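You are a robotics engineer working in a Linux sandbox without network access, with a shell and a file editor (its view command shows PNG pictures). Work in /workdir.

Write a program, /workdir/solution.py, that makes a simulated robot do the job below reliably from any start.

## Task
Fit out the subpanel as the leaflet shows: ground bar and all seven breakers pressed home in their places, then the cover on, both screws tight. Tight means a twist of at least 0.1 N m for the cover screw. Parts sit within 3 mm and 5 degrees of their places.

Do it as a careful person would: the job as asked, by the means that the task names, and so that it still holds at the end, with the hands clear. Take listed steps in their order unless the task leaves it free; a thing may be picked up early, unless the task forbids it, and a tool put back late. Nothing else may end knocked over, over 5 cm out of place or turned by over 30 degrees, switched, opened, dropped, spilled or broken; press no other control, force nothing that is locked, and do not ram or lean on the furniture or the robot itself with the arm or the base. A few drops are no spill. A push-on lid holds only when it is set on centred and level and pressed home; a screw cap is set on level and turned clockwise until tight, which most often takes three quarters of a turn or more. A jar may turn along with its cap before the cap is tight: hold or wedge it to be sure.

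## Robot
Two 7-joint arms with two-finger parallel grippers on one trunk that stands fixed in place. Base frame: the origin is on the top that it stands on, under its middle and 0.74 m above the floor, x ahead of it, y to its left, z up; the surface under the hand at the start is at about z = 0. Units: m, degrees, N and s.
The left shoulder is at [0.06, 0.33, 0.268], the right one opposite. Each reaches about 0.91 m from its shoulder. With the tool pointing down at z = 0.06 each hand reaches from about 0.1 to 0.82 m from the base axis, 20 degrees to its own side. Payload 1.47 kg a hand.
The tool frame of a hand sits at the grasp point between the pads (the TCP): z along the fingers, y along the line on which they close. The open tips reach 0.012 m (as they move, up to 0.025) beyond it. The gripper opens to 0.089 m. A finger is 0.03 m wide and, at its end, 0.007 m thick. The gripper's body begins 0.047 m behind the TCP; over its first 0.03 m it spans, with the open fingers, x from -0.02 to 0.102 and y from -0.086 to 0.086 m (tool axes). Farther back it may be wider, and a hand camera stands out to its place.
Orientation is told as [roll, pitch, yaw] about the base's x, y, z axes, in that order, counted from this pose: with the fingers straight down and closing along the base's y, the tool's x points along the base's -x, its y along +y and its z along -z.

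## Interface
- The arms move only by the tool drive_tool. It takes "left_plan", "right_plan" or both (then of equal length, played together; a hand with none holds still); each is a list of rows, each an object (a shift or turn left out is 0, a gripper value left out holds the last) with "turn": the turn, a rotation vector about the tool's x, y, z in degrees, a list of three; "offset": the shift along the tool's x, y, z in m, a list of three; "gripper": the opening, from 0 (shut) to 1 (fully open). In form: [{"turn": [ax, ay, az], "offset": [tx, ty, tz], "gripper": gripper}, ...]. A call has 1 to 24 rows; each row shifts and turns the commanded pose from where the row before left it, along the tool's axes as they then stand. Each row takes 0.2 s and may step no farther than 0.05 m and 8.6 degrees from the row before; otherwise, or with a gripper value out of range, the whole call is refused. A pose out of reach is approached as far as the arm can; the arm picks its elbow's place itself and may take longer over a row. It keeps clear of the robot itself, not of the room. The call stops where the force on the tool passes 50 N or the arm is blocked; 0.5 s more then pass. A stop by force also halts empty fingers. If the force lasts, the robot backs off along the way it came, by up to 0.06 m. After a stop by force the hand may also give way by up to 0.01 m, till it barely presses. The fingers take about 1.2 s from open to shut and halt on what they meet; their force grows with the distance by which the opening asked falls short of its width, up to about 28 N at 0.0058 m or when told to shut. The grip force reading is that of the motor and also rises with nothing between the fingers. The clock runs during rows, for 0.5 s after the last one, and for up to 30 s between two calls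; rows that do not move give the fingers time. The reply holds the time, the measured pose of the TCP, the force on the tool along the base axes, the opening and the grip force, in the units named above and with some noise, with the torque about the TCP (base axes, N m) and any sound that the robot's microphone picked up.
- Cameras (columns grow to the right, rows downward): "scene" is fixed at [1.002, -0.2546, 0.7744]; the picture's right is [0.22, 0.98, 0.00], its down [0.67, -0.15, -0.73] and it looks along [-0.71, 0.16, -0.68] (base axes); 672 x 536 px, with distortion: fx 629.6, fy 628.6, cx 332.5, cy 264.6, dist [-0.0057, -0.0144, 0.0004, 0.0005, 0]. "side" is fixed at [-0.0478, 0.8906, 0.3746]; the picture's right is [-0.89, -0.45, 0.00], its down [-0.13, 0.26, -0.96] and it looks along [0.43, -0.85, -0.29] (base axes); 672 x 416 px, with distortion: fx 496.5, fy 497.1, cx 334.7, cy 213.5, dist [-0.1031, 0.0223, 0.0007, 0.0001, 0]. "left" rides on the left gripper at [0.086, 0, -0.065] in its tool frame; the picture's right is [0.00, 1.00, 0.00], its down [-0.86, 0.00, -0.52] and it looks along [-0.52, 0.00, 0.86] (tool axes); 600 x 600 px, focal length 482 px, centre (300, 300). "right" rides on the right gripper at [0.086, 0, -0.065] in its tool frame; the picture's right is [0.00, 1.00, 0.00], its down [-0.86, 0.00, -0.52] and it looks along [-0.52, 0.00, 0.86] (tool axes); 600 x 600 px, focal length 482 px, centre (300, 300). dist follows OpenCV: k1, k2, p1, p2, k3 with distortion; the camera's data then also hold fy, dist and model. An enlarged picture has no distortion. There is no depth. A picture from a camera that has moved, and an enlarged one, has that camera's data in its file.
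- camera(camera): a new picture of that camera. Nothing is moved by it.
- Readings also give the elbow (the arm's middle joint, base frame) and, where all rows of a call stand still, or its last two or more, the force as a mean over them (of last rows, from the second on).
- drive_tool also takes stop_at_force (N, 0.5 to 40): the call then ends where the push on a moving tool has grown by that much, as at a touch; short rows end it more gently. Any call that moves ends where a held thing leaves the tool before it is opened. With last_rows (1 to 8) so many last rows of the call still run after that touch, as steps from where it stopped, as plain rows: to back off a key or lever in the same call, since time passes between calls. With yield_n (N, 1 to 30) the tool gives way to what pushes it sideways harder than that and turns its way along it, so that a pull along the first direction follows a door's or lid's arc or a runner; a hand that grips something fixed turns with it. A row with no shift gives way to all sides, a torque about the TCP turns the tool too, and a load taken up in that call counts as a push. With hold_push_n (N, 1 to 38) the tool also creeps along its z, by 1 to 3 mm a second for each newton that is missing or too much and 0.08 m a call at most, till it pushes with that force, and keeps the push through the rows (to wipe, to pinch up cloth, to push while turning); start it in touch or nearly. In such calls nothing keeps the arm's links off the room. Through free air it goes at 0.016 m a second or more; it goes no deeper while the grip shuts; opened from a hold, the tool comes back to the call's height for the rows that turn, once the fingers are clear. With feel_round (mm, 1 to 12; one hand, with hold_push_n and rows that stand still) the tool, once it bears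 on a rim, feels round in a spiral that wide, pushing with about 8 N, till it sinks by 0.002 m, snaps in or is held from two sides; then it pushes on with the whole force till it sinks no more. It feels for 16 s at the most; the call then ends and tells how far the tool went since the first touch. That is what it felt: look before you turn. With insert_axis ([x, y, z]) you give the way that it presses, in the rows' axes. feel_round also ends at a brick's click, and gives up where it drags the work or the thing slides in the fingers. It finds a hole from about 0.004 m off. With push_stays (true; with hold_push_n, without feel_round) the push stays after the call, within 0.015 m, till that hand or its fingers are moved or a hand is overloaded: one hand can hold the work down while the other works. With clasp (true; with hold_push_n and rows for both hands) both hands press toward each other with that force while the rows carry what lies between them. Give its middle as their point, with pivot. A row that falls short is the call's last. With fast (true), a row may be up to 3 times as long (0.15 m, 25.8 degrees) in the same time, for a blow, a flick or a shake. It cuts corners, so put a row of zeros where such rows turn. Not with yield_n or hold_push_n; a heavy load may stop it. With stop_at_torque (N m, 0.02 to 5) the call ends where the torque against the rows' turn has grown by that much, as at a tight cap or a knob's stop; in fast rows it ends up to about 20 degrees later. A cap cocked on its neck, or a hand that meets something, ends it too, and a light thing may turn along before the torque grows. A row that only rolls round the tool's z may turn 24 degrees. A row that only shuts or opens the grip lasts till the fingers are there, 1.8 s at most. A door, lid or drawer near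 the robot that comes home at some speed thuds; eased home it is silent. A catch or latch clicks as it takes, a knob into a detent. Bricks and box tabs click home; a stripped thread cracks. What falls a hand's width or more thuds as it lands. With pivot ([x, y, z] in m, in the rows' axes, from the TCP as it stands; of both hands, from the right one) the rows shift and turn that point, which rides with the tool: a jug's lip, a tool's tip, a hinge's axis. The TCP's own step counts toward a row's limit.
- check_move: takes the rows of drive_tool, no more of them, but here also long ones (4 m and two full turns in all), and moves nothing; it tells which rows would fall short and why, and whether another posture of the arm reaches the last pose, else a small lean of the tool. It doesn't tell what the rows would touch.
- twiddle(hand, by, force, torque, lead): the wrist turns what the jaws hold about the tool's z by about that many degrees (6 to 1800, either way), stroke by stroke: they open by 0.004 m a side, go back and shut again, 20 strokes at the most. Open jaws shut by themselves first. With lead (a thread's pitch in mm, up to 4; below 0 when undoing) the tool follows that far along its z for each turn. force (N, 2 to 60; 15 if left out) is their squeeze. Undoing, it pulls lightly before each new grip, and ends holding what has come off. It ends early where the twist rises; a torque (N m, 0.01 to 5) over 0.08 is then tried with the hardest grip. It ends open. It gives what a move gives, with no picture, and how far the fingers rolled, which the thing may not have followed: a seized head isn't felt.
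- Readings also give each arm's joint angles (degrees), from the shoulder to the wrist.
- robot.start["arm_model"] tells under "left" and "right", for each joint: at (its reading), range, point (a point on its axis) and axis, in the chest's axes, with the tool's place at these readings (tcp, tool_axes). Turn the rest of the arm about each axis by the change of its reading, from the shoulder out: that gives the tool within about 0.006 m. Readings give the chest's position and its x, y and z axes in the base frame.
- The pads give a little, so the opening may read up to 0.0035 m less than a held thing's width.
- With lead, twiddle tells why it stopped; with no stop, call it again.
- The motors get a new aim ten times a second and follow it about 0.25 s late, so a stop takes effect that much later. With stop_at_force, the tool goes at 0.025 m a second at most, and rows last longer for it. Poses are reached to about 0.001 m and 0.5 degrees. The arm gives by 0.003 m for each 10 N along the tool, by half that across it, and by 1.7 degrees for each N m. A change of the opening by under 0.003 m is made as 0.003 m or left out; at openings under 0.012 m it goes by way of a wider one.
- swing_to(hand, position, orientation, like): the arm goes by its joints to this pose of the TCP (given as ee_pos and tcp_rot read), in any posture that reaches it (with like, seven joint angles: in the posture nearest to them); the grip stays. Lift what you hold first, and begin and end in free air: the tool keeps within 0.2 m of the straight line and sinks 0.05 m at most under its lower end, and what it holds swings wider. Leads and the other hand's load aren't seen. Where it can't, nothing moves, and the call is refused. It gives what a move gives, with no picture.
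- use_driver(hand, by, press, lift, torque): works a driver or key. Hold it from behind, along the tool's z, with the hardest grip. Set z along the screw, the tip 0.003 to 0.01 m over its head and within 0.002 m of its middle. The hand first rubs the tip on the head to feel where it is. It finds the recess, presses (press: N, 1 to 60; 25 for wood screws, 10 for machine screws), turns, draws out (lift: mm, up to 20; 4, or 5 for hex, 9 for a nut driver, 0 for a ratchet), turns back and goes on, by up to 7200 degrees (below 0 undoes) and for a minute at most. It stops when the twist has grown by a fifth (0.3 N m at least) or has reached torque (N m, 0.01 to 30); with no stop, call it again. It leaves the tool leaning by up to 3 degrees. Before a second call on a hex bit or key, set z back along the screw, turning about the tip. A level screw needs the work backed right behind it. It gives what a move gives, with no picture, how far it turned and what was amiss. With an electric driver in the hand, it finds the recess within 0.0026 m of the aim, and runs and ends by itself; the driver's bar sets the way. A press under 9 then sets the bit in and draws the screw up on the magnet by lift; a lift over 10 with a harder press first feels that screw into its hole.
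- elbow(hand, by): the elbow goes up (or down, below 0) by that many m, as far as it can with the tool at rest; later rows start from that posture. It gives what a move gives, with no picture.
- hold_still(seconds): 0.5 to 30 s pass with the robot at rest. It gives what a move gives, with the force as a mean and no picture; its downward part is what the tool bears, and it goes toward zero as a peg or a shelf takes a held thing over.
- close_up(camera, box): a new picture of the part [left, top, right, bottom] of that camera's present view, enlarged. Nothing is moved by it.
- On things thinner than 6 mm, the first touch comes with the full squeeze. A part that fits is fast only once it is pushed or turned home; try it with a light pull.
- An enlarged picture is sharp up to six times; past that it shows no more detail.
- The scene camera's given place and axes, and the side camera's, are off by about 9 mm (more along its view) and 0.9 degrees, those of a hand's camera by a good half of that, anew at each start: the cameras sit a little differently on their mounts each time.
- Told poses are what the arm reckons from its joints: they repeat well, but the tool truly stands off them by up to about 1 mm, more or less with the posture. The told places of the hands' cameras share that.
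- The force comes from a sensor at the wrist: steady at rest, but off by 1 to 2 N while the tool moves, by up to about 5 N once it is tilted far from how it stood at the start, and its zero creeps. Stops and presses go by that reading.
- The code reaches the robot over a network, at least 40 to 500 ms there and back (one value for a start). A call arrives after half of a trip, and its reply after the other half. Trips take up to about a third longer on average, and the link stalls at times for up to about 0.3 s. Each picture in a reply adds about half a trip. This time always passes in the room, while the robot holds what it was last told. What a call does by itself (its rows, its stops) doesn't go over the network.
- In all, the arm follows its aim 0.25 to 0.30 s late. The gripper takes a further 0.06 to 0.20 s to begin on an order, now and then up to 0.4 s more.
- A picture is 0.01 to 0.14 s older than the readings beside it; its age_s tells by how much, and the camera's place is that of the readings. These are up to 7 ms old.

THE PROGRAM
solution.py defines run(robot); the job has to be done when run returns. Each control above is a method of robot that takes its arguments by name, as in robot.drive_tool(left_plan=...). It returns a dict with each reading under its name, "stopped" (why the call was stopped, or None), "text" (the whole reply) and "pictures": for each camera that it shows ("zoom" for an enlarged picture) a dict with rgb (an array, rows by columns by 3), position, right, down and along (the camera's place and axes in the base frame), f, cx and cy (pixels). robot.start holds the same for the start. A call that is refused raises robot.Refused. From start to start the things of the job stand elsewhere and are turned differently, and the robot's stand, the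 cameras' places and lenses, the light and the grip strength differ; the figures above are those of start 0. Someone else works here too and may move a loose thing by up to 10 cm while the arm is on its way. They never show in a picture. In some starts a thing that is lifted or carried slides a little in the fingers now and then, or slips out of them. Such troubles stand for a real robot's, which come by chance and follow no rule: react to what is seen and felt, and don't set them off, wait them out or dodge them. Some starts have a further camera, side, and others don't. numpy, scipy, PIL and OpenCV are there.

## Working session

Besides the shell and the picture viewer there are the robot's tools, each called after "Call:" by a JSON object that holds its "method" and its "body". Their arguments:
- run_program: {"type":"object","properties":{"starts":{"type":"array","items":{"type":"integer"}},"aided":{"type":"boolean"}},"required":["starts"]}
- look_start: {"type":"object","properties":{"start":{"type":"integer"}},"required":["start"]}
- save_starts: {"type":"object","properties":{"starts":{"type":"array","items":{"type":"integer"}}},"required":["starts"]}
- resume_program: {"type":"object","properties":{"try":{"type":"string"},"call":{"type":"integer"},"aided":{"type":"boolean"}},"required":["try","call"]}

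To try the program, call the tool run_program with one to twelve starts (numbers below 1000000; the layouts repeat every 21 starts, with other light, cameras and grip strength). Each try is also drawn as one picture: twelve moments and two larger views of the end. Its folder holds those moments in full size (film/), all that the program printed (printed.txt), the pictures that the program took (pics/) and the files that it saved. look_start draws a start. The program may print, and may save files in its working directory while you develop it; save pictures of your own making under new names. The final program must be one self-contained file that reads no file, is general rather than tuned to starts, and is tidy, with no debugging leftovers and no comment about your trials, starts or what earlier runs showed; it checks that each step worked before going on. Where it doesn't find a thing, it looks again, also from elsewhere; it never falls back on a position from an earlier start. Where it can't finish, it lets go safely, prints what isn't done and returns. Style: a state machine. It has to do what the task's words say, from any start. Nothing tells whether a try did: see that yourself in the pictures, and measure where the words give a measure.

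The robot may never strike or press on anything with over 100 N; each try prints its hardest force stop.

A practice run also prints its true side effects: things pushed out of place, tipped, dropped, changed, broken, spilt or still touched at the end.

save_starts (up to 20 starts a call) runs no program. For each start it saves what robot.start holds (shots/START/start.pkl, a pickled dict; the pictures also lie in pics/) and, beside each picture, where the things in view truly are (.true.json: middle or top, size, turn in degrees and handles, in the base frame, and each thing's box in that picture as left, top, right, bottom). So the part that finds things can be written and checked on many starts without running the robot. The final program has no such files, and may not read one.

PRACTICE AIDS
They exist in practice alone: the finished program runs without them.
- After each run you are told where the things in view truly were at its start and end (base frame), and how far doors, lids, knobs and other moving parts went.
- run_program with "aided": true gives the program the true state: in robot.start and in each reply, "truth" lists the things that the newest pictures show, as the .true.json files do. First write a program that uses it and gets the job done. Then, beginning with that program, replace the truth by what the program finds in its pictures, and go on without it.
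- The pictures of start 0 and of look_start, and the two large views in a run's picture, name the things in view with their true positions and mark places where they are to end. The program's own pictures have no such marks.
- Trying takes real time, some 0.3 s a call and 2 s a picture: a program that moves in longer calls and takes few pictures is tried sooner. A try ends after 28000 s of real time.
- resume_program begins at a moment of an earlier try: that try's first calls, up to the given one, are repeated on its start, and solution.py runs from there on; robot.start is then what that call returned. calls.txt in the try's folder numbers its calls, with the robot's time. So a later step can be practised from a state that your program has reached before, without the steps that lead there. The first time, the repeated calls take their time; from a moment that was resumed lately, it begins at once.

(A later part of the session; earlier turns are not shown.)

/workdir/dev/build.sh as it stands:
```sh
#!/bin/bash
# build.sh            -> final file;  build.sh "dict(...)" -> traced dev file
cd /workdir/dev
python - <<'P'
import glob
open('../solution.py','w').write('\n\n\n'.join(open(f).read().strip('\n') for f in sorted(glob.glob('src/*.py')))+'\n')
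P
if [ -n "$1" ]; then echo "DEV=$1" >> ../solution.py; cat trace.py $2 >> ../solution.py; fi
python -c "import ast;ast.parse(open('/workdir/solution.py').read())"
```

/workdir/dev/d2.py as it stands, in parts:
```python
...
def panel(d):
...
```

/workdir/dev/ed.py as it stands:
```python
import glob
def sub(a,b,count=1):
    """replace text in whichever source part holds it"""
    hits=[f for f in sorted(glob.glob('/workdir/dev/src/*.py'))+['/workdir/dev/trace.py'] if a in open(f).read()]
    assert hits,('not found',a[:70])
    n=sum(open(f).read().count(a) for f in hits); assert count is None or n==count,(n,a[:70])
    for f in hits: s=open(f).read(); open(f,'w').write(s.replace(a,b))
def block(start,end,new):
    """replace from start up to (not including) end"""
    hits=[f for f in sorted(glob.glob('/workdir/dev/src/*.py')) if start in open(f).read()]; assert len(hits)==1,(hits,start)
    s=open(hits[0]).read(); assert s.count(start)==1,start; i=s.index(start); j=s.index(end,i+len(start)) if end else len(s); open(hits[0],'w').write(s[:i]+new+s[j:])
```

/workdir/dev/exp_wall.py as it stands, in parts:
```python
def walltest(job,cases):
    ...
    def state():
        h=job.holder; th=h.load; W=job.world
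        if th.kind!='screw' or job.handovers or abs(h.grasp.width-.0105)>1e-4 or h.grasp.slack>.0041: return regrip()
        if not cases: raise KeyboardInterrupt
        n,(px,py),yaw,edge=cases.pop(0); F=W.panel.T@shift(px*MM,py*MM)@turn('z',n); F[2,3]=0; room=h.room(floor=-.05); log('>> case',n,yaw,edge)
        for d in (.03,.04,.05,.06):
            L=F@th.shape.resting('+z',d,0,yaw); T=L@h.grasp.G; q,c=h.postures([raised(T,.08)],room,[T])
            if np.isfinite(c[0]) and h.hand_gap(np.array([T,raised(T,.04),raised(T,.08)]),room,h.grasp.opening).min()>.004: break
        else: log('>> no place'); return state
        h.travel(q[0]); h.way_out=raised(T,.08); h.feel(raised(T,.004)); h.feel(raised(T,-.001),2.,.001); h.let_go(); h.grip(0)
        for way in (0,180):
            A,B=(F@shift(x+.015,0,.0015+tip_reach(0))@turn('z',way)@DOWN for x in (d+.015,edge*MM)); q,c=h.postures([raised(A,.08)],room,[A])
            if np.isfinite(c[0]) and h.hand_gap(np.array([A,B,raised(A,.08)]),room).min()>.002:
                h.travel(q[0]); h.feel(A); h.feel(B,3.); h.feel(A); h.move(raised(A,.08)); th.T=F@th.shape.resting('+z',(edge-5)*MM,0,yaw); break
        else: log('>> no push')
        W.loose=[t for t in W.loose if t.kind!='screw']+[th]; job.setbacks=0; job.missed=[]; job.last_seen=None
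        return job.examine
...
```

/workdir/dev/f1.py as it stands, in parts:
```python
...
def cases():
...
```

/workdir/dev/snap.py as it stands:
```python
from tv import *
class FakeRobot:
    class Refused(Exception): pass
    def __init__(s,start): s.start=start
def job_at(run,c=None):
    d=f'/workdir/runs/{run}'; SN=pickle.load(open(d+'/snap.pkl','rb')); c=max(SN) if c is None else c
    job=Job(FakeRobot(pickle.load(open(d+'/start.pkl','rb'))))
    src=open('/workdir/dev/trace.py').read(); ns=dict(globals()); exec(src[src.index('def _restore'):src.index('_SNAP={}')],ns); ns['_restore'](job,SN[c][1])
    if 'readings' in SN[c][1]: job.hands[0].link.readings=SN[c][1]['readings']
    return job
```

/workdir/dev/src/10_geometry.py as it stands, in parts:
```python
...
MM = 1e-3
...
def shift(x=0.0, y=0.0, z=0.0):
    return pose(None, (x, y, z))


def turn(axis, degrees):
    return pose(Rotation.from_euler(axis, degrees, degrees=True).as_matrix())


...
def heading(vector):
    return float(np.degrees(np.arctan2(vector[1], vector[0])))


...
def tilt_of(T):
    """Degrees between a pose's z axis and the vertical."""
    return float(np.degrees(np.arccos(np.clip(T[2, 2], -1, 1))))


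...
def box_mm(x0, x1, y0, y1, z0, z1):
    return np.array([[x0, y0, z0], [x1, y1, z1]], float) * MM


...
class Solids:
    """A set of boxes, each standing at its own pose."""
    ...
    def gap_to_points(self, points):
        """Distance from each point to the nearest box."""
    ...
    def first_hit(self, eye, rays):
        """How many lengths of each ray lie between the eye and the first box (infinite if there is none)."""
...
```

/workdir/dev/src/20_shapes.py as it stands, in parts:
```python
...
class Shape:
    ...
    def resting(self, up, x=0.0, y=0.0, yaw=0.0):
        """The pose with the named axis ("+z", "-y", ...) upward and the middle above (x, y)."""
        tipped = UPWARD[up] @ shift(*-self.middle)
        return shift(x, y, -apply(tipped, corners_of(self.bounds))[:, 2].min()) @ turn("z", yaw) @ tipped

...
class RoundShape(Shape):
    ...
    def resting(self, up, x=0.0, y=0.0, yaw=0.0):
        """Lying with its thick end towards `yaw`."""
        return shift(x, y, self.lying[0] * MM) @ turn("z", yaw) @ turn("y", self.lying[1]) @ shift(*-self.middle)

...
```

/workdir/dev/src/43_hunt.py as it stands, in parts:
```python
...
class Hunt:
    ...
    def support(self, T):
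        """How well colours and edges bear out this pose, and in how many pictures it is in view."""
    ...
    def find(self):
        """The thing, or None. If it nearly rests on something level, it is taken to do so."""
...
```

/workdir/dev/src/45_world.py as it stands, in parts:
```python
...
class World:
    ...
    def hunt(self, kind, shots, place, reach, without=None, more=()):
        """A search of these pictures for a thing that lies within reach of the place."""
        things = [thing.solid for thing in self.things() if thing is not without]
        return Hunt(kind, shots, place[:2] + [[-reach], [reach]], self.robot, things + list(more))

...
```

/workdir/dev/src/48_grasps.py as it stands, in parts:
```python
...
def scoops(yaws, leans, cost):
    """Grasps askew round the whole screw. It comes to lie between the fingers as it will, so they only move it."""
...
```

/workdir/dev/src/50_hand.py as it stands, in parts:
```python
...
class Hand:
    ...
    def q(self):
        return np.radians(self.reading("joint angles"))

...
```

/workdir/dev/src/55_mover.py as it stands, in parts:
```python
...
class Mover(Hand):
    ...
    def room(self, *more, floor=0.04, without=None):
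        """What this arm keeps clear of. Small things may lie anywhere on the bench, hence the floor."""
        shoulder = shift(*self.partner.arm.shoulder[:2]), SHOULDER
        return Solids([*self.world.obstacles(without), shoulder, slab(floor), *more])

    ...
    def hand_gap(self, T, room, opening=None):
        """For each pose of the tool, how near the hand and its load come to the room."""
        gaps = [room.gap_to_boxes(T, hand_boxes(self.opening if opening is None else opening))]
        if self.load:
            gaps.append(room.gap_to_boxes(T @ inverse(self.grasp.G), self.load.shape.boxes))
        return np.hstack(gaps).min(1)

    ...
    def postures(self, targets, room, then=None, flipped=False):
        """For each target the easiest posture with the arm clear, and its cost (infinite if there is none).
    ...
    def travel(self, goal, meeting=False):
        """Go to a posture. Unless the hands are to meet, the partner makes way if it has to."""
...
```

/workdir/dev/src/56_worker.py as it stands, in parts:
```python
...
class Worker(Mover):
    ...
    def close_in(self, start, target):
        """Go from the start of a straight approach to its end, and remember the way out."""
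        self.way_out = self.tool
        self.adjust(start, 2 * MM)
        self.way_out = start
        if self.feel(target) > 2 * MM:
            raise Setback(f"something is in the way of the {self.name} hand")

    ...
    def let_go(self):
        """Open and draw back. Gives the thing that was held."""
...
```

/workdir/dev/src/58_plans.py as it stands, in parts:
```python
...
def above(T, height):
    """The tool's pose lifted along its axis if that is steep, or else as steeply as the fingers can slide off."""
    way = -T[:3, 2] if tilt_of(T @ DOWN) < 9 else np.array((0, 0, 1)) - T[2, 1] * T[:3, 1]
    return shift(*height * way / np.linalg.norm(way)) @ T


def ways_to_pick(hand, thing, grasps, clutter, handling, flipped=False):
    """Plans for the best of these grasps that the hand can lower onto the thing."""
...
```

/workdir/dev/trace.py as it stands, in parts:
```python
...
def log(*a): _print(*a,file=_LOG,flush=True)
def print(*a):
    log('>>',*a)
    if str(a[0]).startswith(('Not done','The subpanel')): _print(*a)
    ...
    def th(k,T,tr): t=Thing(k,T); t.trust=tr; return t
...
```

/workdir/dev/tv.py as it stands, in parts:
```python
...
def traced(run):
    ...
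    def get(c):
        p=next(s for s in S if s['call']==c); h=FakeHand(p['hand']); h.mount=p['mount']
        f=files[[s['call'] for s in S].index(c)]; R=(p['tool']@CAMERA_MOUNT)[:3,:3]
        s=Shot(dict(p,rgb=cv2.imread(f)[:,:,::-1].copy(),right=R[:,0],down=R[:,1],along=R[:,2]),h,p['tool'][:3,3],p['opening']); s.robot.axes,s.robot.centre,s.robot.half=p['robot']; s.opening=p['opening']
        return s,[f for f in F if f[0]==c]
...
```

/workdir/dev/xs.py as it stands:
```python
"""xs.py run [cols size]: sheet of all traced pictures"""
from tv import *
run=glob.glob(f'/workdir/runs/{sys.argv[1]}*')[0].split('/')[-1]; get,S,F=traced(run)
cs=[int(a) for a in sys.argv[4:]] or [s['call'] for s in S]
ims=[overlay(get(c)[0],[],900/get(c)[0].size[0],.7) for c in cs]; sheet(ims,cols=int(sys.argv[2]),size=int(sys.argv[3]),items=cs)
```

```bash
cd /workdir/dev; python xs.py 050_start128 6 300 610 612 614 616 618 620 2>&1 | tail -3; cat src/43_hunt.py; grep -n "def views_round" -A32 src/59_survey.py
```

```text
# ------------------------------------------------------------------------------------------------
# Finding a thing that may lie in any way, from several sides
# ------------------------------------------------------------------------------------------------

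def box_skin(box, spacing, tone, weight=1.0):
    """Rows of [point, normal times area, tone] spread over the faces of a box."""
    size = box[1] - box[0]
    counts = np.ceil(size / (spacing * MM)).astype(int)
    rows = []
    for axis, side in itertools.product(range(3), (0, 1)):
        shares = [[side] if k == axis else (np.arange(count) + 0.5) / count for k, count in enumerate(counts)]
        points = box[0] + np.array(list(itertools.product(*shares))) * size
        facing = np.eye(3)[axis] * (2 * side - 1) * weight * size.prod() / size[axis] / len(points)
        rows.append(np.c_[points, np.tile(np.r_[facing, tone], (len(points), 1))])
    return np.vstack(rows)


def rod_skin(radius, low, high, rings, tone=0):
    """The same for an upright cylinder (mm)."""
    rows = []
    for angle, ring in itertools.product(np.arange(8) * np.pi / 4, np.arange(rings) + 0.5):
        outward = np.array((np.cos(angle + ring), np.sin(angle + ring), 0))
        area = np.pi * radius / 4 * (high - low) / rings
        rows.append(np.r_[radius * outward + (0, 0, low + ring / rings * (high - low)), area * MM * outward, tone / MM])
        rows += [np.r_[0.8 * radius * outward + (0, 0, z), 0, 0, way * np.pi * radius ** 2 / 8 * MM, tone / MM]
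                 for z, way in ((low, -1), (high, 1)) if ring < 1]
    return np.array(rows) * MM


def skin_of(kind):
    """Points on a thing's surface. Tone 0 is that of its most telling colour."""
    boxes = SHAPES[kind].boxes
    if kind in BREAKERS:
        return np.vstack([box_skin(boxes[0], 15, 1, 0.35), box_skin(boxes[1], 8, 0), box_skin(boxes[2], 10, 1)])
    if kind == "screw":
        return np.vstack([rod_skin(2.7, 0, 20, 8), rod_skin(5.4, 20, 23.8, 2)])
    if kind == "driver":
        return np.vstack([rod_skin(12, 105, 126, 4), rod_skin(14.5, 130, 188, 6, 1), rod_skin(15, 192, 204, 3)])
    if kind == "bar":
        return box_skin(boxes[0], 6, 0)
    return np.vstack([box_skin(box, 30, 0) for box in boxes[:-1]] + [box_skin(boxes[-1], 10, 1, 3)])


def tones_of(kind, shot, per_mm):
    """For each pixel and tone, from -1 to 1: does the picture show it?"""
    if kind in BREAKERS:
        return breaker_evidence(shot, kind)[..., ::-1]
    if kind == "driver":
        red, green, blue = np.moveaxis(shot.level, -1, 0)
        glow = red - green + (red - np.percentile(red[::4, ::4], 75)) / 4       # wood in shade is as warm, but darker
        orange = ramp(np.minimum(glow - 0.32, green - blue - 0.25), 0.1)
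        return np.dstack([orange, np.minimum(breaker_evidence(shot, "red")[..., 0], -orange)])
    dark_from, cool_from = (1.9, 0.14) if kind == "screw" else (1.2, 0.2)
    dark = ramp(shot.inky - np.percentile(shot.inky[::4, ::4], 25) - dark_from, 0.35)
    cool = ramp(shot.cool - np.percentile(shot.cool[::4, ::4], 15) - cool_from, 0.6 * cool_from)
    grey = np.minimum(cool, -dark)

    def standing_out(measure, within):
        return measure - np.maximum(blurred(measure, within * per_mm), -0.5) - 0.5

    if kind == "bar":           # in the panel's shade it is dark, yet lighter than what is round it
        lighter = ramp(blurred(shot.bright, 0.5 * per_mm) - blurred(shot.bright, 10 * per_mm) - 0.05, 0.1)
        grey = np.maximum(standing_out(grey, 14), np.minimum(lighter, cool))
    elif kind == "screw":       # its glints tell it from the grey cover, and from a speck of paint
        glints = blurred(np.abs(blurred(shot.bright, 0.3 * per_mm) - blurred(shot.bright, 1.2 * per_mm)), per_mm)
        grey = standing_out(np.minimum(grey, ramp(glints - 0.025, 0.015)), 5)
    return np.dstack([grey, dark])


def orange_spot(shots, area, blockers):
    """The place where these pictures show most of the screwdriver's colour; the middle of the area counts most."""
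    view = TopView(area, 0.02, 4 * MM)
    layers = [view.lay(shot, tones_of("driver", shot, 1)[..., 0], blockers) for shot in shots]
    laid, seen = np.float32(layers).swapaxes(0, 1)
    orange = (seen * (laid > 0.5)).sum(0) / np.maximum(seen.sum(0), 1)
    away = np.linalg.norm(view.points(*np.meshgrid(*map(np.arange, view.size)))[..., :2] - area.mean(0), axis=2)
    return view.points(*cv2.minMaxLoc(blurred(orange, 3) * np.exp(-(away / 0.35) ** 2))[3])


def directions(count):
    """Unit vectors spread evenly over the sphere."""
    z, angle = np.linspace(-1, 1, count + 2)[1:-1], np.arange(count) * np.pi * (3 - 5 ** 0.5)
    return np.c_[np.sqrt(1 - z ** 2) * np.cos(angle), np.sqrt(1 - z ** 2) * np.sin(angle), z]


SIGHTS = directions(400)


@functools.cache
def probes_of(kind):
    """A thing's skin, and for each of the SIGHTS the share of each of its points and the edge marks in view."""
    shape, skin = SHAPES[kind], skin_of(kind)
    own, areas, marks = Solids([(np.eye(4), shape.boxes)]), [], []
    for sight in SIGHTS:
        areas.append(np.maximum(skin[:, 3:6] @ sight, 0) * ~own.hide(skin[:, :3], sight))
        shown = shape.marks_from(shape.middle + 0.3 * sight)
        shown = shown[~own.hide(shown[:, :3], sight), :6]
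        marks.append(shown[np.linspace(0, len(shown) - 1, 90).astype(int)])
    areas = np.array(areas) / np.sum(areas, axis=1).mean()
    return np.float32(skin[areas.any(0)]), np.float32(areas[:, areas.any(0)]), np.float32(marks)


class Witness:
    """A picture, made ready to rate many poses of one kind of thing at once."""

    def __init__(self, kind, shot, place, *known):
        self.kind, self.shot, self.camera = kind, shot, shot.camera
        self.per_mm = shot.focal * MM / np.linalg.norm(place - self.camera[:3, 3])
        rays = shot.rays(np.dstack(np.meshgrid(*((np.arange(150) + 0.5) * size / 150 for size in shot.size))))
        hits = [solids.first_hit(self.camera[:3, 3], rays) for solids in known]
        depth = np.min([np.full((150, 150), 9), *hits], axis=0)
        self.depth = cv2.resize(np.float32(depth), tuple(shot.size.tolist()), interpolation=cv2.INTER_NEAREST)
        self.tones = np.ascontiguousarray(tones_of(kind, shot, self.per_mm), np.float32)
        level = blurred(shot.level, max(0.3 * self.per_mm, 0.5))
        across, down = np.gradient(level, axis=1), np.gradient(level, axis=0)
        strength = (across ** 2 + down ** 2).sum(-1, keepdims=True) + 3 * (0.025 / max(self.per_mm / 2, 1)) ** 2
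        self.edges = np.dstack([(across ** 2 - down ** 2).sum(-1), 2 * (across * down).sum(-1)]) / strength
        self.focus(1.0)

    def focus(self, blur):
        """Blur the picture's measures by this many mm."""
        self.soft_tones = blurred(self.tones, 0.5 * blur * self.per_mm)
        edges = blurred(self.edges, 0.5 * blur * self.per_mm) * np.sqrt(max(blur, 1))
        self.soft_edges = np.dstack([edges, np.ones_like(edges[..., 0])]).astype(np.float32)

    def lookup(self, image, local):
        """The image at points given in the camera's frame; zero where something known hides them."""
        pixels = local[..., :2] / np.maximum(local[..., 2:], 0.01) * self.shot.focal + self.shot.centre
        seen = self.shot.inside(pixels) & (sample(self.depth, pixels) > local[..., 2] - 4 * MM)
        return sample(image, pixels) * seen[..., None]

    def rate(self, poses):
        """For each pose: how well the colours bear it out, how well the edges do, and how much of it is in view."""
        skin, areas, marks = probes_of(self.kind)
        T = np.float32(inverse(self.camera) @ poses)
        turned, moved = T[:, :3, :3].transpose(0, 2, 1), T[:, None, :3, 3]
        sight = ((-(turned @ T[:, :3, 3:])[..., 0] - SHAPES[self.kind].middle) @ SIGHTS.T).argmax(1)
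        tones = self.lookup(self.soft_tones, skin[:, :3] @ turned + moved)
        colours = np.where(skin[:, 6] == 0, tones[..., 0], tones[..., 1]) * areas[sight]
        points, along = marks[sight, :, :3] @ turned + moved, marks[sight, :, 3:] @ turned
        u, v = np.moveaxis(along[..., :2] * points[..., 2:] - points[..., :2] * along[..., 2:], -1, 0)
        edges = self.lookup(self.soft_edges, points)
        aligned = (edges[..., 0] * (v * v - u * u) - edges[..., 1] * 2 * u * v) / (u * u + v * v + 1e-4)
        return np.c_[colours.sum(1), aligned.mean(1), edges[..., 2].mean(1)]


def held_screw(shot, T):
    """The pose of a screw in the fingers. One picture doesn't tell its distance, so it is sought across the view."""
    middle = pose(shot.tool[:3, :3], apply(T, SHAPES["screw"].middle))
    witness = Witness("screw", shot, middle[:3, 3])
    witness.focus(0.4)
    across = np.cross((0, 1, 0), apply(inverse(middle), shot.camera[:3, 3]))
    across /= np.linalg.norm(across)
    slides, sides, tilts = np.mgrid[-7:7.1:0.2, -1:1.1:0.25, -12:13:4].reshape(3, -1)
    steps = np.tile(np.eye(4), (len(slides), 1, 1))
    steps[:, :3, :3] = Rotation.from_rotvec(np.outer(tilts, (0, 1, 0)), degrees=True).as_matrix()
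    steps[:, :3, 3] = (np.outer(slides, across) + np.outer(sides, (0, 1, 0))) * MM
    poses = middle @ steps @ inverse(middle) @ T
    scores = witness.rate(poses)[:, 1] - 0.004 * np.abs(slides) - 0.01 * np.abs(tilts)
    return poses[scores.argmax()] if scores.max() > 0.42 else T


def screw_height(shots, panels, seat):
    """How far a screw stands above its seat, or None if the hole is empty. `panels`: as each picture shows it."""
    steps, total = np.mgrid[-1:1.1:0.25, -1:1.1:0.25, -0.5:11:0.5].reshape(3, -1).T, 0
    for shot, panel in zip(shots, panels):
        poses = np.tile(panel[0] @ seat, (len(steps), 1, 1))
        witness = Witness("screw", shot, poses[0, :3, 3] + (0, 0, 0.025), Solids([panel]), shot.robot)
        witness.focus(0.4)
        poses[:, :3, 3] += steps * MM
        total += witness.rate(poses)
    scores = total[:, 1] / np.maximum(total[:, 2], 0.3) - 0.03 * np.hypot(*steps[:, :2].T)
    return steps[scores.argmax(), 2] * MM if scores.max() > 0.38 else None


# How well colours and edges have to bear out a find.
LEAST_RATING = {"screw": (0.33, 0.34), "bar": (0.15, 0.6), "cover": (0.0, 0.5), "driver": (0.3, 0.55)}
FLAT = np.array((1, 1, 0, 0, 0, 1))     # the steps that leave a thing lying as it does


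class Hunt:
    """A random search of an area for the pose of a thing that several pictures bear out best."""

    def __init__(self, kind, shots, area, robot, things):
        self.kind, self.shape, self.dice = kind, SHAPES[kind], np.random.default_rng(0)
        self.skin, self.area, self.shots, self.others = probes_of(kind)[0], area, shots, robot + things
        middle = np.r_[area.mean(0), 0.03]
        self.witnesses = [Witness(kind, shot, middle, Solids(self.others), shot.robot) for shot in shots]
        self.ground = TopView(area + [[-self.shape.radius], [self.shape.radius]], 1.0, 1.5 * MM)
        above = self.ground.points(*np.meshgrid(*map(np.arange, self.ground.size)))
        drops = Solids(things).first_hit(above, np.broadcast_to((0, 0, -1), above.shape))
        self.heights = np.float32(np.maximum(1 - drops, 0))

    def level_under(self, points):
        """The height of the bench, or of what is known to stand on it."""
        return sample(self.heights, (points[..., :2] - self.ground.origin[:2]) / self.ground.cell + 0.5)

    def rate(self, poses):
        points = self.skin[:, :3] @ poses[:, :3, :3].transpose(0, 2, 1) + poses[:, None, :3, 3]
        sunk = np.clip((self.level_under(points) - points[..., 2]) / (4 * MM) - 0.5, 0, 1).mean(1)
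        return np.mean([witness.rate(poses)[:, :2].sum(1) for witness in self.witnesses], axis=0) - 3 * sunk

    def telling_points(self, poses):
        """For each pose, the way from its origin to some point of the telling colour."""
        points = self.dice.choice(self.skin[self.skin[:, 6] == 0, :3], len(poses))
        return np.einsum("nij,nj->ni", poses[:, :3, :3], points)

    def anyhow(self, count=20000):
        """Poses, turned at random, that have a point of the telling colour where most pictures show that."""
        places = self.dice.uniform(np.r_[self.area[0], 0], np.r_[self.area[1], 0.05], (400, 1000, 3))
        places[..., 2] *= min(self.shape.radius / 0.03, 2.0)
        places[..., 2] += self.level_under(places)
        votes = np.mean([witness.lookup(witness.tones, apply(inverse(witness.camera), places))[..., 0]
                         for witness in self.witnesses], axis=0)
        chance = np.exp(7 * votes.ravel().astype(float))
        steepest = np.cos(np.radians(self.shape.steepest))
        angles = self.dice.uniform((0, steepest, 0), (2 * np.pi, 1, 2 * np.pi), (count, 3))
        angles[:, 1] = np.arccos(angles[:, 1])
        poses = np.tile(np.eye(4), (count, 1, 1))
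        poses[:, :3, :3] = Rotation.from_euler("ZYZ", angles).as_matrix()
        poses[:, :3, 3] = self.dice.choice(places.reshape(-1, 3), count, p=chance / chance.sum())
        poses[:, :3, 3] -= self.telling_points(poses)
        return poses

    def climb(self, poses, free=1):
        """Let the poses take random steps uphill, ever fewer of them on ever sharper pictures. Gives the best."""
        size = min(self.shape.radius / 0.05, 1.5)
        for count, blur, rounds in ((600, 8, 12), (250, 4, 25), (80, 2, 50), (25, 1, 80)):
            for witness in self.witnesses:
                witness.focus(blur * size)
            scores = np.concatenate([self.rate(poses[k:k + 2000]) for k in range(0, len(poses), 2000)])
            best = np.argsort(-scores)[:count]
            poses, scores, count = poses[best], scores[best], len(best)
            for _ in range(rounds):
                steps = self.dice.normal(size=(count, 6)) * self.dice.uniform(0.1, 1, (count, 1)) ** 2
                steps *= free * blur * size * MM
                pivots, tried = self.telling_points(poses), poses.copy()
                spins = Rotation.from_rotvec(3 * steps[:, 3:] / self.shape.radius).as_matrix()
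                tried[:, :3, :3] = spins @ poses[:, :3, :3]
                tried[:, :3, 3] += 1.5 * steps[:, :3] + pivots - np.einsum("nij,nj->ni", spins, pivots)
                rated = self.rate(tried)
                better = rated > scores
                poses[better], scores[better] = tried[better], rated[better]
        return self.shape.plain(poses[scores.argmax()])

    def polish(self, T, free=1):
        """The best pose near this one, or None if the pictures don't bear that out."""
        T = self.climb(np.repeat(self.shape.lookalikes(T) if free is not FLAT else [T], 20, axis=0), free)
        if self.kind != "screw":
            sigma = spread(4, 4, 4, 5, 5, 5) * np.maximum(free, 0.01)
            radii = WIDE if self.kind == "cover" else NEAR
            T = fit(self.shape, T, self.shots, sigma, radii=radii, others=self.others)[0]
        colours, edges, views = self.support(T)
        least = LEAST_RATING.get(self.kind, (0.48, 0.5))
        return T if colours > least[0] and edges > least[1] and views > 0.4 * min(len(self.shots), 3) else None

    def support(self, T):
        """How well colours and edges bear out this pose, and in how many pictures it is in view."""
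        for witness in self.witnesses:
            witness.focus(min(self.shape.radius / 0.05, 1.0))
        poses = np.array([T @ shift(z=z) for z in (0, -0.02, 0.02)])
        (colours, edges, views), *beyond = sum(witness.rate(poses) for witness in self.witnesses)
        if self.kind == "screw":        # a piece of a screwdriver's shaft would go on at one end
            colours -= max(beyond[0][0], beyond[1][0])
        return colours / max(views, 0.1), edges / max(views, 0.1), views

    def find(self):
        """The thing, or None. If it nearly rests on something level, it is taken to do so."""
        attempts = (self.polish(self.climb(self.anyhow())) for _ in range(3))
        T = next((T for T in attempts if T is not None), None)
        if T is None:
            return None
        thing = Thing(self.kind, T)
        rest = raised(self.shape.settled(T), float(self.level_under(apply(T, self.skin[None, :, :3])).max()))
        off = np.abs(apply(rest, self.skin[:, :3]) - apply(T, self.skin[:, :3])).max()
        if off < (5 if self.kind == "driver" else 1.9) * MM:
            lies = self.shape.lookalikes(rest)
            thing.T = rest if self.kind == "screw" else best_fit(self.shape, lies, self.shots, self.others)[0]
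        thing.settle(self.shots, self.others)
        return thing


24:def views_round(hands, target, away, span=None):
25-    """Up to three pictures of a place from well apart; with a `span`, enlarged to that width."""
26-    shots, yaws = [], np.arange(0, 360, 30)
27-    for slanting in (True, True, True, False):
28-        options = {"slants": (25, 15, 35), "yaws": yaws} if slanting else {"slants": (0, -15, 45)}
29-        hand = len(shots) < 3 and view_of(hands, target, away, **options)
30-        if hand:
31-            shots.append(hand.look(target, span) if span else hand.look())
32-            yaws = yaws[np.cos(np.radians(yaws + 90 - heading(hand.tool[:3, 1]))) < 0.3]
33-    return shots
34-
35-
36-class Survey:
37-    """Pictures of the work area, each taken where most is still unseen, beginning near `first`."""
38-
39-    def __init__(self, world, hands, first=None):
40-        self.world, self.hands, self.shots = world, hands, []
41-        low, high = world.work_area()
42-        grid = np.mgrid[low[0]:high[0]:0.03, low[1]:high[1]:0.03].reshape(2, -1).T
43-        self.points = np.c_[grid, np.full(len(grid), 4 * MM)]
44-        self.near = np.abs(grid[:, None] - grid).max(-1) < 0.2
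45-        self.need = np.ones(len(grid))
46-        if first is not None:
47-            self.need += 20 * (np.linalg.norm(grid - first[:2], axis=1) < 0.13)
48-
49-    def extend(self):
50-        """Take the next picture. False once there is no more to see."""
51-        blockers = Solids(self.world.blockers())
52-        above = self.points + np.arange(0, 0.27, 0.03)[:, None, None] * (0, 0, 1)
53-        self.need[blockers.gap_to_points(above).min(0) < 8 * MM] = 0
54-        while True:
55-            gain = self.near @ self.need
56-            if gain.max() < 6:
```

View /workdir/v/a.png

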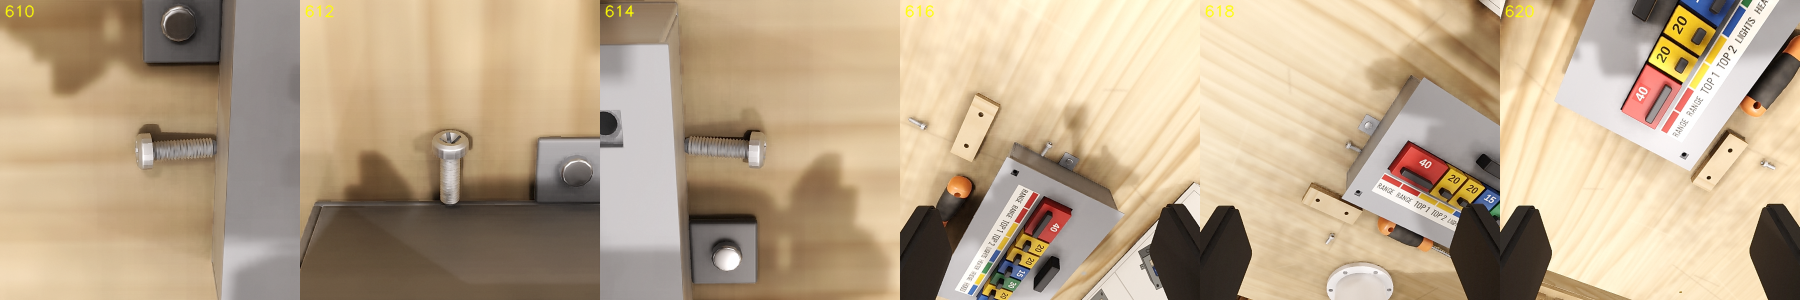

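```bash
cd /workdir/dev; cat tv.py | head -30; python - <<'E'
from ed import *
sub('''        drops = Solids(things).first_hit(above, np.broadcast_to((0, 0, -1), above.shape))
        self.heights = np.float32(np.maximum(1 - drops, 0))
''','''        down, solids = np.broadcast_to((0, 0, -1), above.shape), Solids(things)
        tops, undersides = 1 - solids.first_hit(above, down), solids.first_hit(above + 2 * down, -down) - 1
        self.heights = np.float32(np.where(undersides < 0.03, tops, 0))     # there is room under an overhang
        if kind == "screw":     # it may lie so close to a wall that the map has it on the wall's foot
            self.heights = cv2.erode(self.heights, np.ones((3, 3)))
''')
E
./build.sh
```

```text
"""tv.py run call [call..] : traced pictures with their fits"""
from lib import *
def traced(run):
    d=f'/workdir/runs/{run}'; S,F,tr=pickle.load(open(d+'/trace.pkl','rb')); out={}
    files=sorted(glob.glob(d+'/pics/*.png'),key=lambda f:int(os.path.basename(f).split('_')[0]))[-len(S):]
    def get(c):
        p=next(s for s in S if s['call']==c); h=FakeHand(p['hand']); h.mount=p['mount']
        f=files[[s['call'] for s in S].index(c)]; R=(p['tool']@CAMERA_MOUNT)[:3,:3]
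        s=Shot(dict(p,rgb=cv2.imread(f)[:,:,::-1].copy(),right=R[:,0],down=R[:,1],along=R[:,2]),h,p['tool'][:3,3],p['opening']); s.robot.axes,s.robot.centre,s.robot.half=p['robot']; s.opening=p['opening']
        return s,[f for f in F if f[0]==c]
    return get,S,F
if __name__=='__main__':
    get,S,F=traced(sys.argv[1]); ims=[]; cs=[int(a) for a in sys.argv[2:] if a.isdigit()]; full='full' in sys.argv
    for c in cs:
        s,fs=get(c); fs={f[1]:f for f in fs[::-1]}.values()
        sc=1200/s.size[0]; im=overlay(s,[] if 'raw' in sys.argv else [(SHAPES.get(k,SHAPES['panel']),T2) for _,k,T,T2,w in fs],sc,0.7)
        main=[f for f in fs if f[1]!='panel+' and f[1]!='panel']
        if main and not full:
            u=s.project(apply(main[0][3],corners_of(SHAPES[main[0][1]].bounds)))*sc; m=(u.min(0)+u.max(0))/2; r=int(min(max(np.ptp(u,axis=0).max()*.62,150),600)); m=np.clip(m,r,1200-r).astype(int); im=im[m[1]-r:m[1]+r,m[0]-r:m[0]+r]
        ims.append(im)
    n=len(cs); cols=min(n,3) if n<=6 else 4; sheet(ims,cols=cols,size={1:900,2:750,3:600,4:450}[cols],items=cs)
```

```bash
cd /workdir/dev; cat > a11.py <<'E'
from snap import *
job=job_at('050_start128',607); th=job.target; W=job.world; get,S,F=traced('050_start128')
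for cs,reach in (((610,612,614),.03),((616,618,620),.16)):
    shots=[get(c)[0] for c in cs]; H=W.hunt('screw',shots,th.middle,reach,without=th,more=[(shift(.138,.437),[box_mm(-15,15,-15,15,0,12)])]); f=H.find()
    print(f and ((f.middle*1000).round(1),heading(f.T[:3,2]),tilt_of(f.T),np.round(H.support(f.T),2).tolist()))
E
python a11.py
python - <<'E'
s=open('exp_wall.py').read()
s=s.replace("(.03,.04,.05,.06)","(.03,.045,.06,.07,.08)").replace("else: log('>> no place'); return state","else: log('>> no place'); return state")
open('exp_wall.py','w').write(s)
E
./build.sh "dict(setbacks=8,resume=('046_start128',579),truth=['screw'],hook=lambda job:walltest(job,[(90,(45,135),90,11.5),(0,(82,50),90,17),(-90,(-40,-135),-90,11.5),(90,(-40,135),0,24.5),(0,(82,-60),-60,13.5),(90,(40,135),135,19)]))" exp_wall.py
```

```text
(array([306.9, 487.7,   4.2]), 88.5467667544979, 81.3, [0.5799999833106995, 0.6000000238418579, 3.0])
(array([306.9, 488. ,   4.2]), 88.55482109693354, 81.3, [0.47999998927116394, 0.5799999833106995, 2.0299999713897705])
```

Call:
{"method": "resume_program", "body": {"try": "046_start128", "call": 579, "aided": true}}

```text
start 128: the program ran to its end; ended at 1788 s after 220 calls; force stops 0; side effects: pb screw0 is still touched; picture: runs/051_start128/film.png
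truly, at the start (base frame, m): steel cover middle [0.366, 0.033, 0.011], turned -176.0 degrees; red double breaker middle [0.46, 0.496, 0.027], turned -4.0 degrees; yellow breaker middle [0.32, 0.617, 0.013], turned -105.0 degrees; yellow breaker middle [0.47, 0.61, 0.013], turned 109.0 degrees; blue breaker middle [0.341, 0.736, 0.013], turned -164.0 degrees; green breaker middle [0.601, 0.626, 0.013], turned -147.0 degrees; yellow breaker middle [0.181, 0.699, 0.013], turned 102.0 degrees; blue breaker middle [0.025, 0.502, 0.013], turned 139.0 degrees; ground bar middle [0.459, 0.736, 0.006], turned -64.0 degrees; cover screw middle [0.526, 0.674, 0.004], turned 19.0 degrees; cover screw middle [0.138, 0.437, 0.004], turned 122.0 degrees; red handwheel middle [0.38, -0.137, 0.01], turned -90.0 degrees; blue handwheel middle [0.45, -0.137, 0.01], turned -90.0 degrees; blue handwheel middle [0.31, -0.137, 0.01], turned -90.0 degrees; screw block middle [0.208, 0.468, 0.007], turned -90.0 degrees; red handwheel middle [0.24, -0.137, 0.01], turned -90.0 degrees
truly, at the end (base frame, m): steel cover middle [0.345, 0.34, 0.069], turned -90.0 degrees; red double breaker middle [0.345, 0.424, 0.047], turned -90.0 degrees; yellow breaker middle [0.345, 0.382, 0.047], turned -90.0 degrees; yellow breaker middle [0.345, 0.354, 0.047], turned -90.0 degrees; blue breaker middle [0.345, 0.326, 0.047], turned -90.0 degrees; green breaker middle [0.345, 0.298, 0.047], turned -90.0 degrees; yellow breaker middle [0.345, 0.27, 0.047], turned -90.0 degrees; blue breaker middle [0.345, 0.242, 0.047], turned -90.0 degrees; cover screw middle [0.378, 0.6, 0.084], turned -174.0 degrees; cover screw middle [0.138, 0.437, 0.004], turned 122.0 degrees; screw block middle [0.208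, 0.468, 0.007], turned -90.0 degrees; subpanel screwdriver middle [0.217, 0.289, 0.015], turned -94.0 degrees; subpanel leaflet middle [0.624, 0.34, 0.133], turned -90.0 degrees; water manifold middle [0.331, -0.54, 0.039], turned -90.0 degrees; manifold leaflet middle [0.614, -0.54, 0.133], turned -90.0 degrees; valve cartridge middle [0.315, -0.282, 0.028], turned -90.0 degrees
dev stop
```

```bash
cd /workdir; grep "^>>\|plan pick\|close_on\|TRUTH\|polish\|^set_down\|stopped" runs/051_start128/log.txt | sed "s/, (' screw', \[0.138.*//; s/the force on the tool changed.*got/force/; s/ G \[.*q\[/ q[/; s/ G \[.*F\[/ F[/" | uniq | cut -c1-150 | head -90
```

```text
   polish screw pics[582, 584, 586] ok [0.84, 0.55, 3.0] at [526.9 673.9   5.1] tilt 81
   TRUTH [(' screw', [0.526, 0.674, 0.004], 19.0, 81)
   plan pick up the screw left cost 3.2 w10+14 q[-38.  29.  -0. 101.   0.  49. 100.]
   polish screw pics[590] ok [0.77, 0.59, 1.0] at [528.2 673.1   4.2] tilt 81
   close_on left screw 10.8/10.5 at [513.  687.1  25.8] lean 0 F[ 1.  -0.6  2.8]
>> case 90 90 11.5
   [598] drive_tool left {'stop_at_force': 2.0} ["stopped in row 1 (left hand): force"] F [-0.5, -1.3, 0.1] z 0.0259 o 0.0108
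   polish screw pics[609, 611, 613] ok [0.75, 0.47, 2.58] at [403.4 502.4   5. ] tilt 71
   TRUTH [(' screw', [0.403, 0.502, 0.004], 17.0, 82)
   plan pick up the screw left cost 11.0 w5+14 q[-25.  -3.  -1. 146.  -8.  35.  81.]
   polish screw pics[617] ok [0.93, 0.53, 1.0] at [402.9 503.3   5. ] tilt 71
   close_on left screw 4.5/5.2 at [401.6 512.4  29.4] lean 5 F[-0.2 -0.9 -0.5]
set_down call 623 t 1359 cpu 14
   TRUTH [(' screw', [0.41, 0.599, 0.082], 28.0, 92)
   [628] drive_tool left {'stop_at_force': 2.0} ["stopped in row 3 (left hand): force"] F [0.1, -1.1, -0.1] z 0.0321 o 0.0045
   TRUTH [(' screw', [0.409, 0.599, 0.004], 38.0, 82)
   polish screw pics[633, 635, 637] ok [1.01, 0.48, 2.97] at [410.  599.2   3.6] tilt 79
   polish screw pics[639, 641, 643] ok [0.9, 0.61, 2.93] at [410.1 599.5   4.5] tilt 81
   TRUTH [(' screw', [0.409, 0.599, 0.004], 38.0, 82)
   plan pick up the screw left cost 3.4 w10+14 q[-35.   7.  -0. 134.  -0.  39.  83.]
   polish screw pics[647] ok [0.87, 0.51, 0.98] at [410.4 599.6   4.5] tilt 81
   [649] drive_tool left {'stop_at_force': 4.0} ["stopped in row 16 (left hand): force"] F [0.2, -1.1, 0.7] z 0.0257 o 0.0249
   close_on left screw 10.8/10.5 at [419.9 581.3  25.7] lean 0 F[ 0.6 -1.   0.3]
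>> case 0 90 17
>> no place
>> case -90 -90 11.5
   polish screw pics[669, 671, 673] ok [0.65, 0.63, 2.72] at [320.6 176.8   4.1] tilt 83
   TRUTH [(' screw', [0.32, 0.177, 0.004], -3.0, 82)
   plan pick up the screw left cost 13.0 w5+7 q[ 32. -16.  -0. 160.  -0.  36. -50.]
   polish screw pics[678] ok [0.64, 0.76, 1.0] at [320.2 176.6   4.3] tilt 81
   close_on left screw 4.5/5.2 at [321.5 164.1  25.7] lean 0 F[ 0.4 -1.7  0. ]
set_down call 684 t 1504 cpu 33
   TRUTH [(' screw', [0.29, 0.091, 0.084], -10.0, 82)
   [688] drive_tool left {'stop_at_force': 2.0} ["stopped in row 6 (left hand): force"] F [-0.1, -1.4, -0.7] z 0.0257 o 0.0048
   TRUTH [(' screw', [0.29, 0.09, 0.004], -9.0, 82)
   polish screw pics[693, 695, 697] ok [1.2, 0.43, 2.94] at [290.1  89.9   4. ] tilt 81
   polish screw pics[699, 701, 703] ok [1.35, 0.59, 2.77] at [290.2  89.3   4.3] tilt 81
   TRUTH [(' screw', [0.29, 0.09, 0.004], -9.0, 82)
   plan pick up the screw left cost 3.4 w10+14 q[ 44. -14.  -0. 158.  -1.  37. -45.]
   polish screw pics[707] ok [1.28, 0.63, 0.99] at [290.   89.5   4.3] tilt 81
   close_on left screw 10.8/10.5 at [290.1 109.9  26.3] lean 1 F[ 0.4 -1.4 -0.4]
>> case 90 0 24.5
   [716] drive_tool left {'stop_at_force': 2.0} ["stopped in row 6 (left hand): force"] F [0.0, -1.5, 0.1] z 0.0264 o 0.0108
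   polish screw pics[728, 730, 732] ok [0.65, 0.61, 3.0] at [307.3 487.9   4.7] tilt 75
   TRUTH [(' screw', [0.307, 0.487, 0.004], -9.0, 82)
   plan pick up the screw left cost 4.2 w10+14 q[-36. -17.  -0. 161.  -0.  36.  53.]
   polish screw pics[737] ok [0.75, 0.63, 1.0] at [307.3 486.6   4.2] tilt 81
   close_on left screw 10.8/10.5 at [308.2 507.   25.5] lean 0 F[-0.1 -1.2 -0.1]
>> case 0 -60 13.5
>> no place
>> case 90 135 19
   polish screw pics[756, 758, 760] ok [0.47, 0.5, 3.0] at [398.6 506.8   4. ] tilt 82
   TRUTH [(' screw', [0.398, 0.507, 0.004], -170.0, 82)
   plan pick up the screw left cost 9.6 w5+14 q[-29.  -2.  -0. 145.  -0.  36.  68.]
   polish screw pics[765] ok [0.71, 0.66, 1.0] at [397.5 506.8   4.3] tilt 81
   close_on left screw 4.8/5.2 at [395.5 520.2  25.8] lean 0 F[-0.3 -1.4 -0.6]
set_down call 771 t 1720 cpu 58
   TRUTH [(' screw', [0.38, 0.601, 0.084], -174.0, 81)
   [775] drive_tool left {'stop_at_force': 2.0} ["stopped in row 6 (left hand): force"] F [0.0, -1.3, 0.0] z 0.0255 o 0.0048
   TRUTH [(' screw', [0.378, 0.6, 0.004], -174.0, 82)
   polish screw pics[780, 782, 784] ok [1.0, 0.44, 2.97] at [379.6 600.    5.3] tilt 80
   polish screw pics[786, 788, 790] ok [0.94, 0.52, 2.97] at [379.4 600.2   4.7] tilt 80
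   TRUTH [(' screw', [0.378, 0.6, 0.004], -174.0, 82)
   plan pick up the screw left cost 3.4 w10+14 q[ -39.    2.    0.  140.    2.   39. -131.]
   polish screw pics[794] ok [0.75, 0.55, 0.99] at [378.7 599.4   4.7] tilt 80
   close_on left screw 10.8/10.5 at [377.7 579.8  27.9] lean 1 F[ 0.2 -1.6 -0.8]
```

```bash
cd /workdir/dev; cat > exp_wall.py <<'E'
def walltest(job,cases):
    regrip,plans=job.regrip,job.pick_plans; flag={}
    def pick_plans(th,clutter,thorough=False):
        flag['on']=False
        if thorough and Solids([job.world.panel.solid]).gap_to_points(th.middle)>.04:
            if not cases: raise KeyboardInterrupt
            flag['on']=True
            return ways_to_pick(job.fitters[0],th,scoops([cases[0][2]],[(4,24)],0),clutter,job.handling)
        return plans(th,clutter,thorough)
    def state():
        h=job.holder; th=h.load; W=job.world
        if not flag['on']: return regrip()
        n,(px,py),yaw,d=cases.pop(0); F=W.panel.T@shift(px*MM,py*MM)@turn('z',n); F[2,3]=0; room=h.room(floor=-.05); log('>> case',n,yaw,d)
        L=F@th.shape.resting('+z',d*MM,0,-yaw); T=L@h.grasp.G; q,c=h.postures([above(T,.08)],room,[T])
        log('>> gap',h.hand_gap(T[None],room,h.grasp.opening)*1000,c)
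        if not np.isfinite(c[0]) or h.hand_gap(T[None],room,h.grasp.opening)[0]<.001: return job.set_down
        h.travel(q[0]); h.close_in(above(T,.08),above(T,.002)); h.let_go()
        W.loose=[t for t in W.loose if t.kind!='screw']+[th]; job.setbacks=0; job.missed=[]; job.last_seen=None
        return job.examine
    job.regrip,job.pick_plans=state,pick_plans
E
./build.sh "dict(setbacks=6,resume=('046_start128',579),truth=['screw'],hook=lambda job:walltest(job,[(0,(82,50),90,11),(90,(45,135),-90,10),(0,(82,-70),-90,10)]))" exp_wall.py
```

```text
(no output)
```

Call:
{"method": "resume_program", "body": {"try": "046_start128", "call": 579, "aided": true}}

```text
start 128: the program ran to its end; ended at 1527 s after 118 calls; force stops 0; side effects: none; picture: runs/052_start128/film.png
truly, at the start (base frame, m): steel cover middle [0.366, 0.033, 0.011], turned -176.0 degrees; red double breaker middle [0.46, 0.496, 0.027], turned -4.0 degrees; yellow breaker middle [0.32, 0.617, 0.013], turned -105.0 degrees; yellow breaker middle [0.47, 0.61, 0.013], turned 109.0 degrees; blue breaker middle [0.341, 0.736, 0.013], turned -164.0 degrees; green breaker middle [0.601, 0.626, 0.013], turned -147.0 degrees; yellow breaker middle [0.181, 0.699, 0.013], turned 102.0 degrees; blue breaker middle [0.025, 0.502, 0.013], turned 139.0 degrees; ground bar middle [0.459, 0.736, 0.006], turned -64.0 degrees; cover screw middle [0.526, 0.674, 0.004], turned 19.0 degrees; cover screw middle [0.138, 0.437, 0.004], turned 122.0 degrees; red handwheel middle [0.38, -0.137, 0.01], turned -90.0 degrees; blue handwheel middle [0.45, -0.137, 0.01], turned -90.0 degrees; blue handwheel middle [0.31, -0.137, 0.01], turned -90.0 degrees; screw block middle [0.208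, 0.468, 0.007], turned -90.0 degrees; red handwheel middle [0.24, -0.137, 0.01], turned -90.0 degrees
truly, at the end (base frame, m): steel cover middle [0.345, 0.34, 0.069], turned -90.0 degrees; red double breaker middle [0.345, 0.424, 0.047], turned -90.0 degrees; yellow breaker middle [0.345, 0.382, 0.047], turned -90.0 degrees; yellow breaker middle [0.345, 0.354, 0.047], turned -90.0 degrees; blue breaker middle [0.345, 0.326, 0.047], turned -90.0 degrees; green breaker middle [0.345, 0.298, 0.047], turned -90.0 degrees; yellow breaker middle [0.345, 0.27, 0.047], turned -90.0 degrees; blue breaker middle [0.345, 0.242, 0.047], turned -90.0 degrees; cover screw middle [0.439, 0.69, 0.004], turned 119.0 degrees; cover screw middle [0.138, 0.437, 0.004], turned 122.0 degrees; screw block middle [0.208, 0.468, 0.007], turned -90.0 degrees; water manifold middle [0.331, -0.54, 0.039], turned -90.0 degrees; subpanel leaflet middle [0.624, 0.34, 0.133], turned -90.0 degrees; manifold leaflet middle [0.614, -0.54, 0.133], turned -90.0 degrees; valve cartridge middle [0.315, -0.282, 0.028], turned -90.0 degrees; valve cartridge middle [0.255, -0.282, 0.028], turned -90.0 degrees
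dev stop
```

```bash
cd /workdir; grep "^>>\|plan pick\|close_on\|TRUTH\|^set_down\|stopped\|Error" runs/052_start128/log.txt | sed "s/, (' screw', \[0.138.*//; s/the force on the tool changed.*got/force/; s/ G \[.*q\[/ q[/; s/ G \[.*F\[/ F[/" | uniq | cut -c1-130 | head -70
```

```text
   TRUTH [(' screw', [0.526, 0.674, 0.004], 19.0, 81)
   plan pick up the screw left cost 9.0 w24+14 q[-36.  25.  -0. 109.  -1.  42.  13.]
   close_on left screw 24.0/24.0 at [520.4 664.   27.3] lean 4 F[-0.5 -0.8 -0.1]
>> case 0 90 11
>> gap [3.3] [inf]
set_down call 595 t 1286 cpu 6
   TRUTH [(' screw', [0.53, 0.661, 0.083], 31.0, 81)
   [600] drive_tool left {'stop_at_force': 2.0} ["stopped in row 7 (left hand): force"] F [-0.5, -1.1, 0.3] z 0.0275 o 0.024
   TRUTH [(' screw', [0.53, 0.66, 0.004], 31.0, 81)
   plan pick up the screw left cost 9.0 w24+14 q[-36.  34.   0.  93.   2.  57.  24.]
   close_on left screw 24.3/24.0 at [536.  668.8  27.3] lean 4 F[-0.4 -1.   0.2]
>> case 90 -90 10
>> gap [2.7] [0.1]
   TRUTH [(' screw', [0.392, 0.486, 0.004], 61.0, 81)
   plan pick up the screw left cost 12.2 w24+14 q[-28.  -3.   0. 147.   3.  38.  60.]
   close_on left screw 24.3/24.1 at [392.3 497.1  26.7] lean 2 F[ 0.1 -1.3  0.3]
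set_down call 641 t 1390 cpu 19
   TRUTH [(' screw', [0.38, 0.601, 0.083], 62.0, 82)
   [646] drive_tool left {'stop_at_force': 2.0} ["stopped in row 6 (left hand): force"] F [-0.2, -0.9, 0.1] z 0.0272 o 0.024
   TRUTH [(' screw', [0.38, 0.6, 0.004], 61.0, 81)
   plan pick up the screw left cost 9.3 w24+14 q[ -43.    7.    0.  133.    4.   43. -134.]
   close_on left screw 24.3/24.0 at [380.6 611.4  26.8] lean 4 F[-0.1 -1.6 -0.2]
>> case 0 -90 10
>> gap [2.9] [inf]
set_down call 670 t 1454 cpu 29
   TRUTH [(' screw', [0.44, 0.691, 0.084], 120.0, 82)
   [675] drive_tool left {'stop_at_force': 2.0} ["stopped in row 7 (left hand): force"] F [-0.1, -1.1, 0.2] z 0.0271 o 0.0243
>> Setback: the screw is not where it was seen.
   TRUTH [(' screw', [0.439, 0.69, 0.004], 119.0, 81)
```

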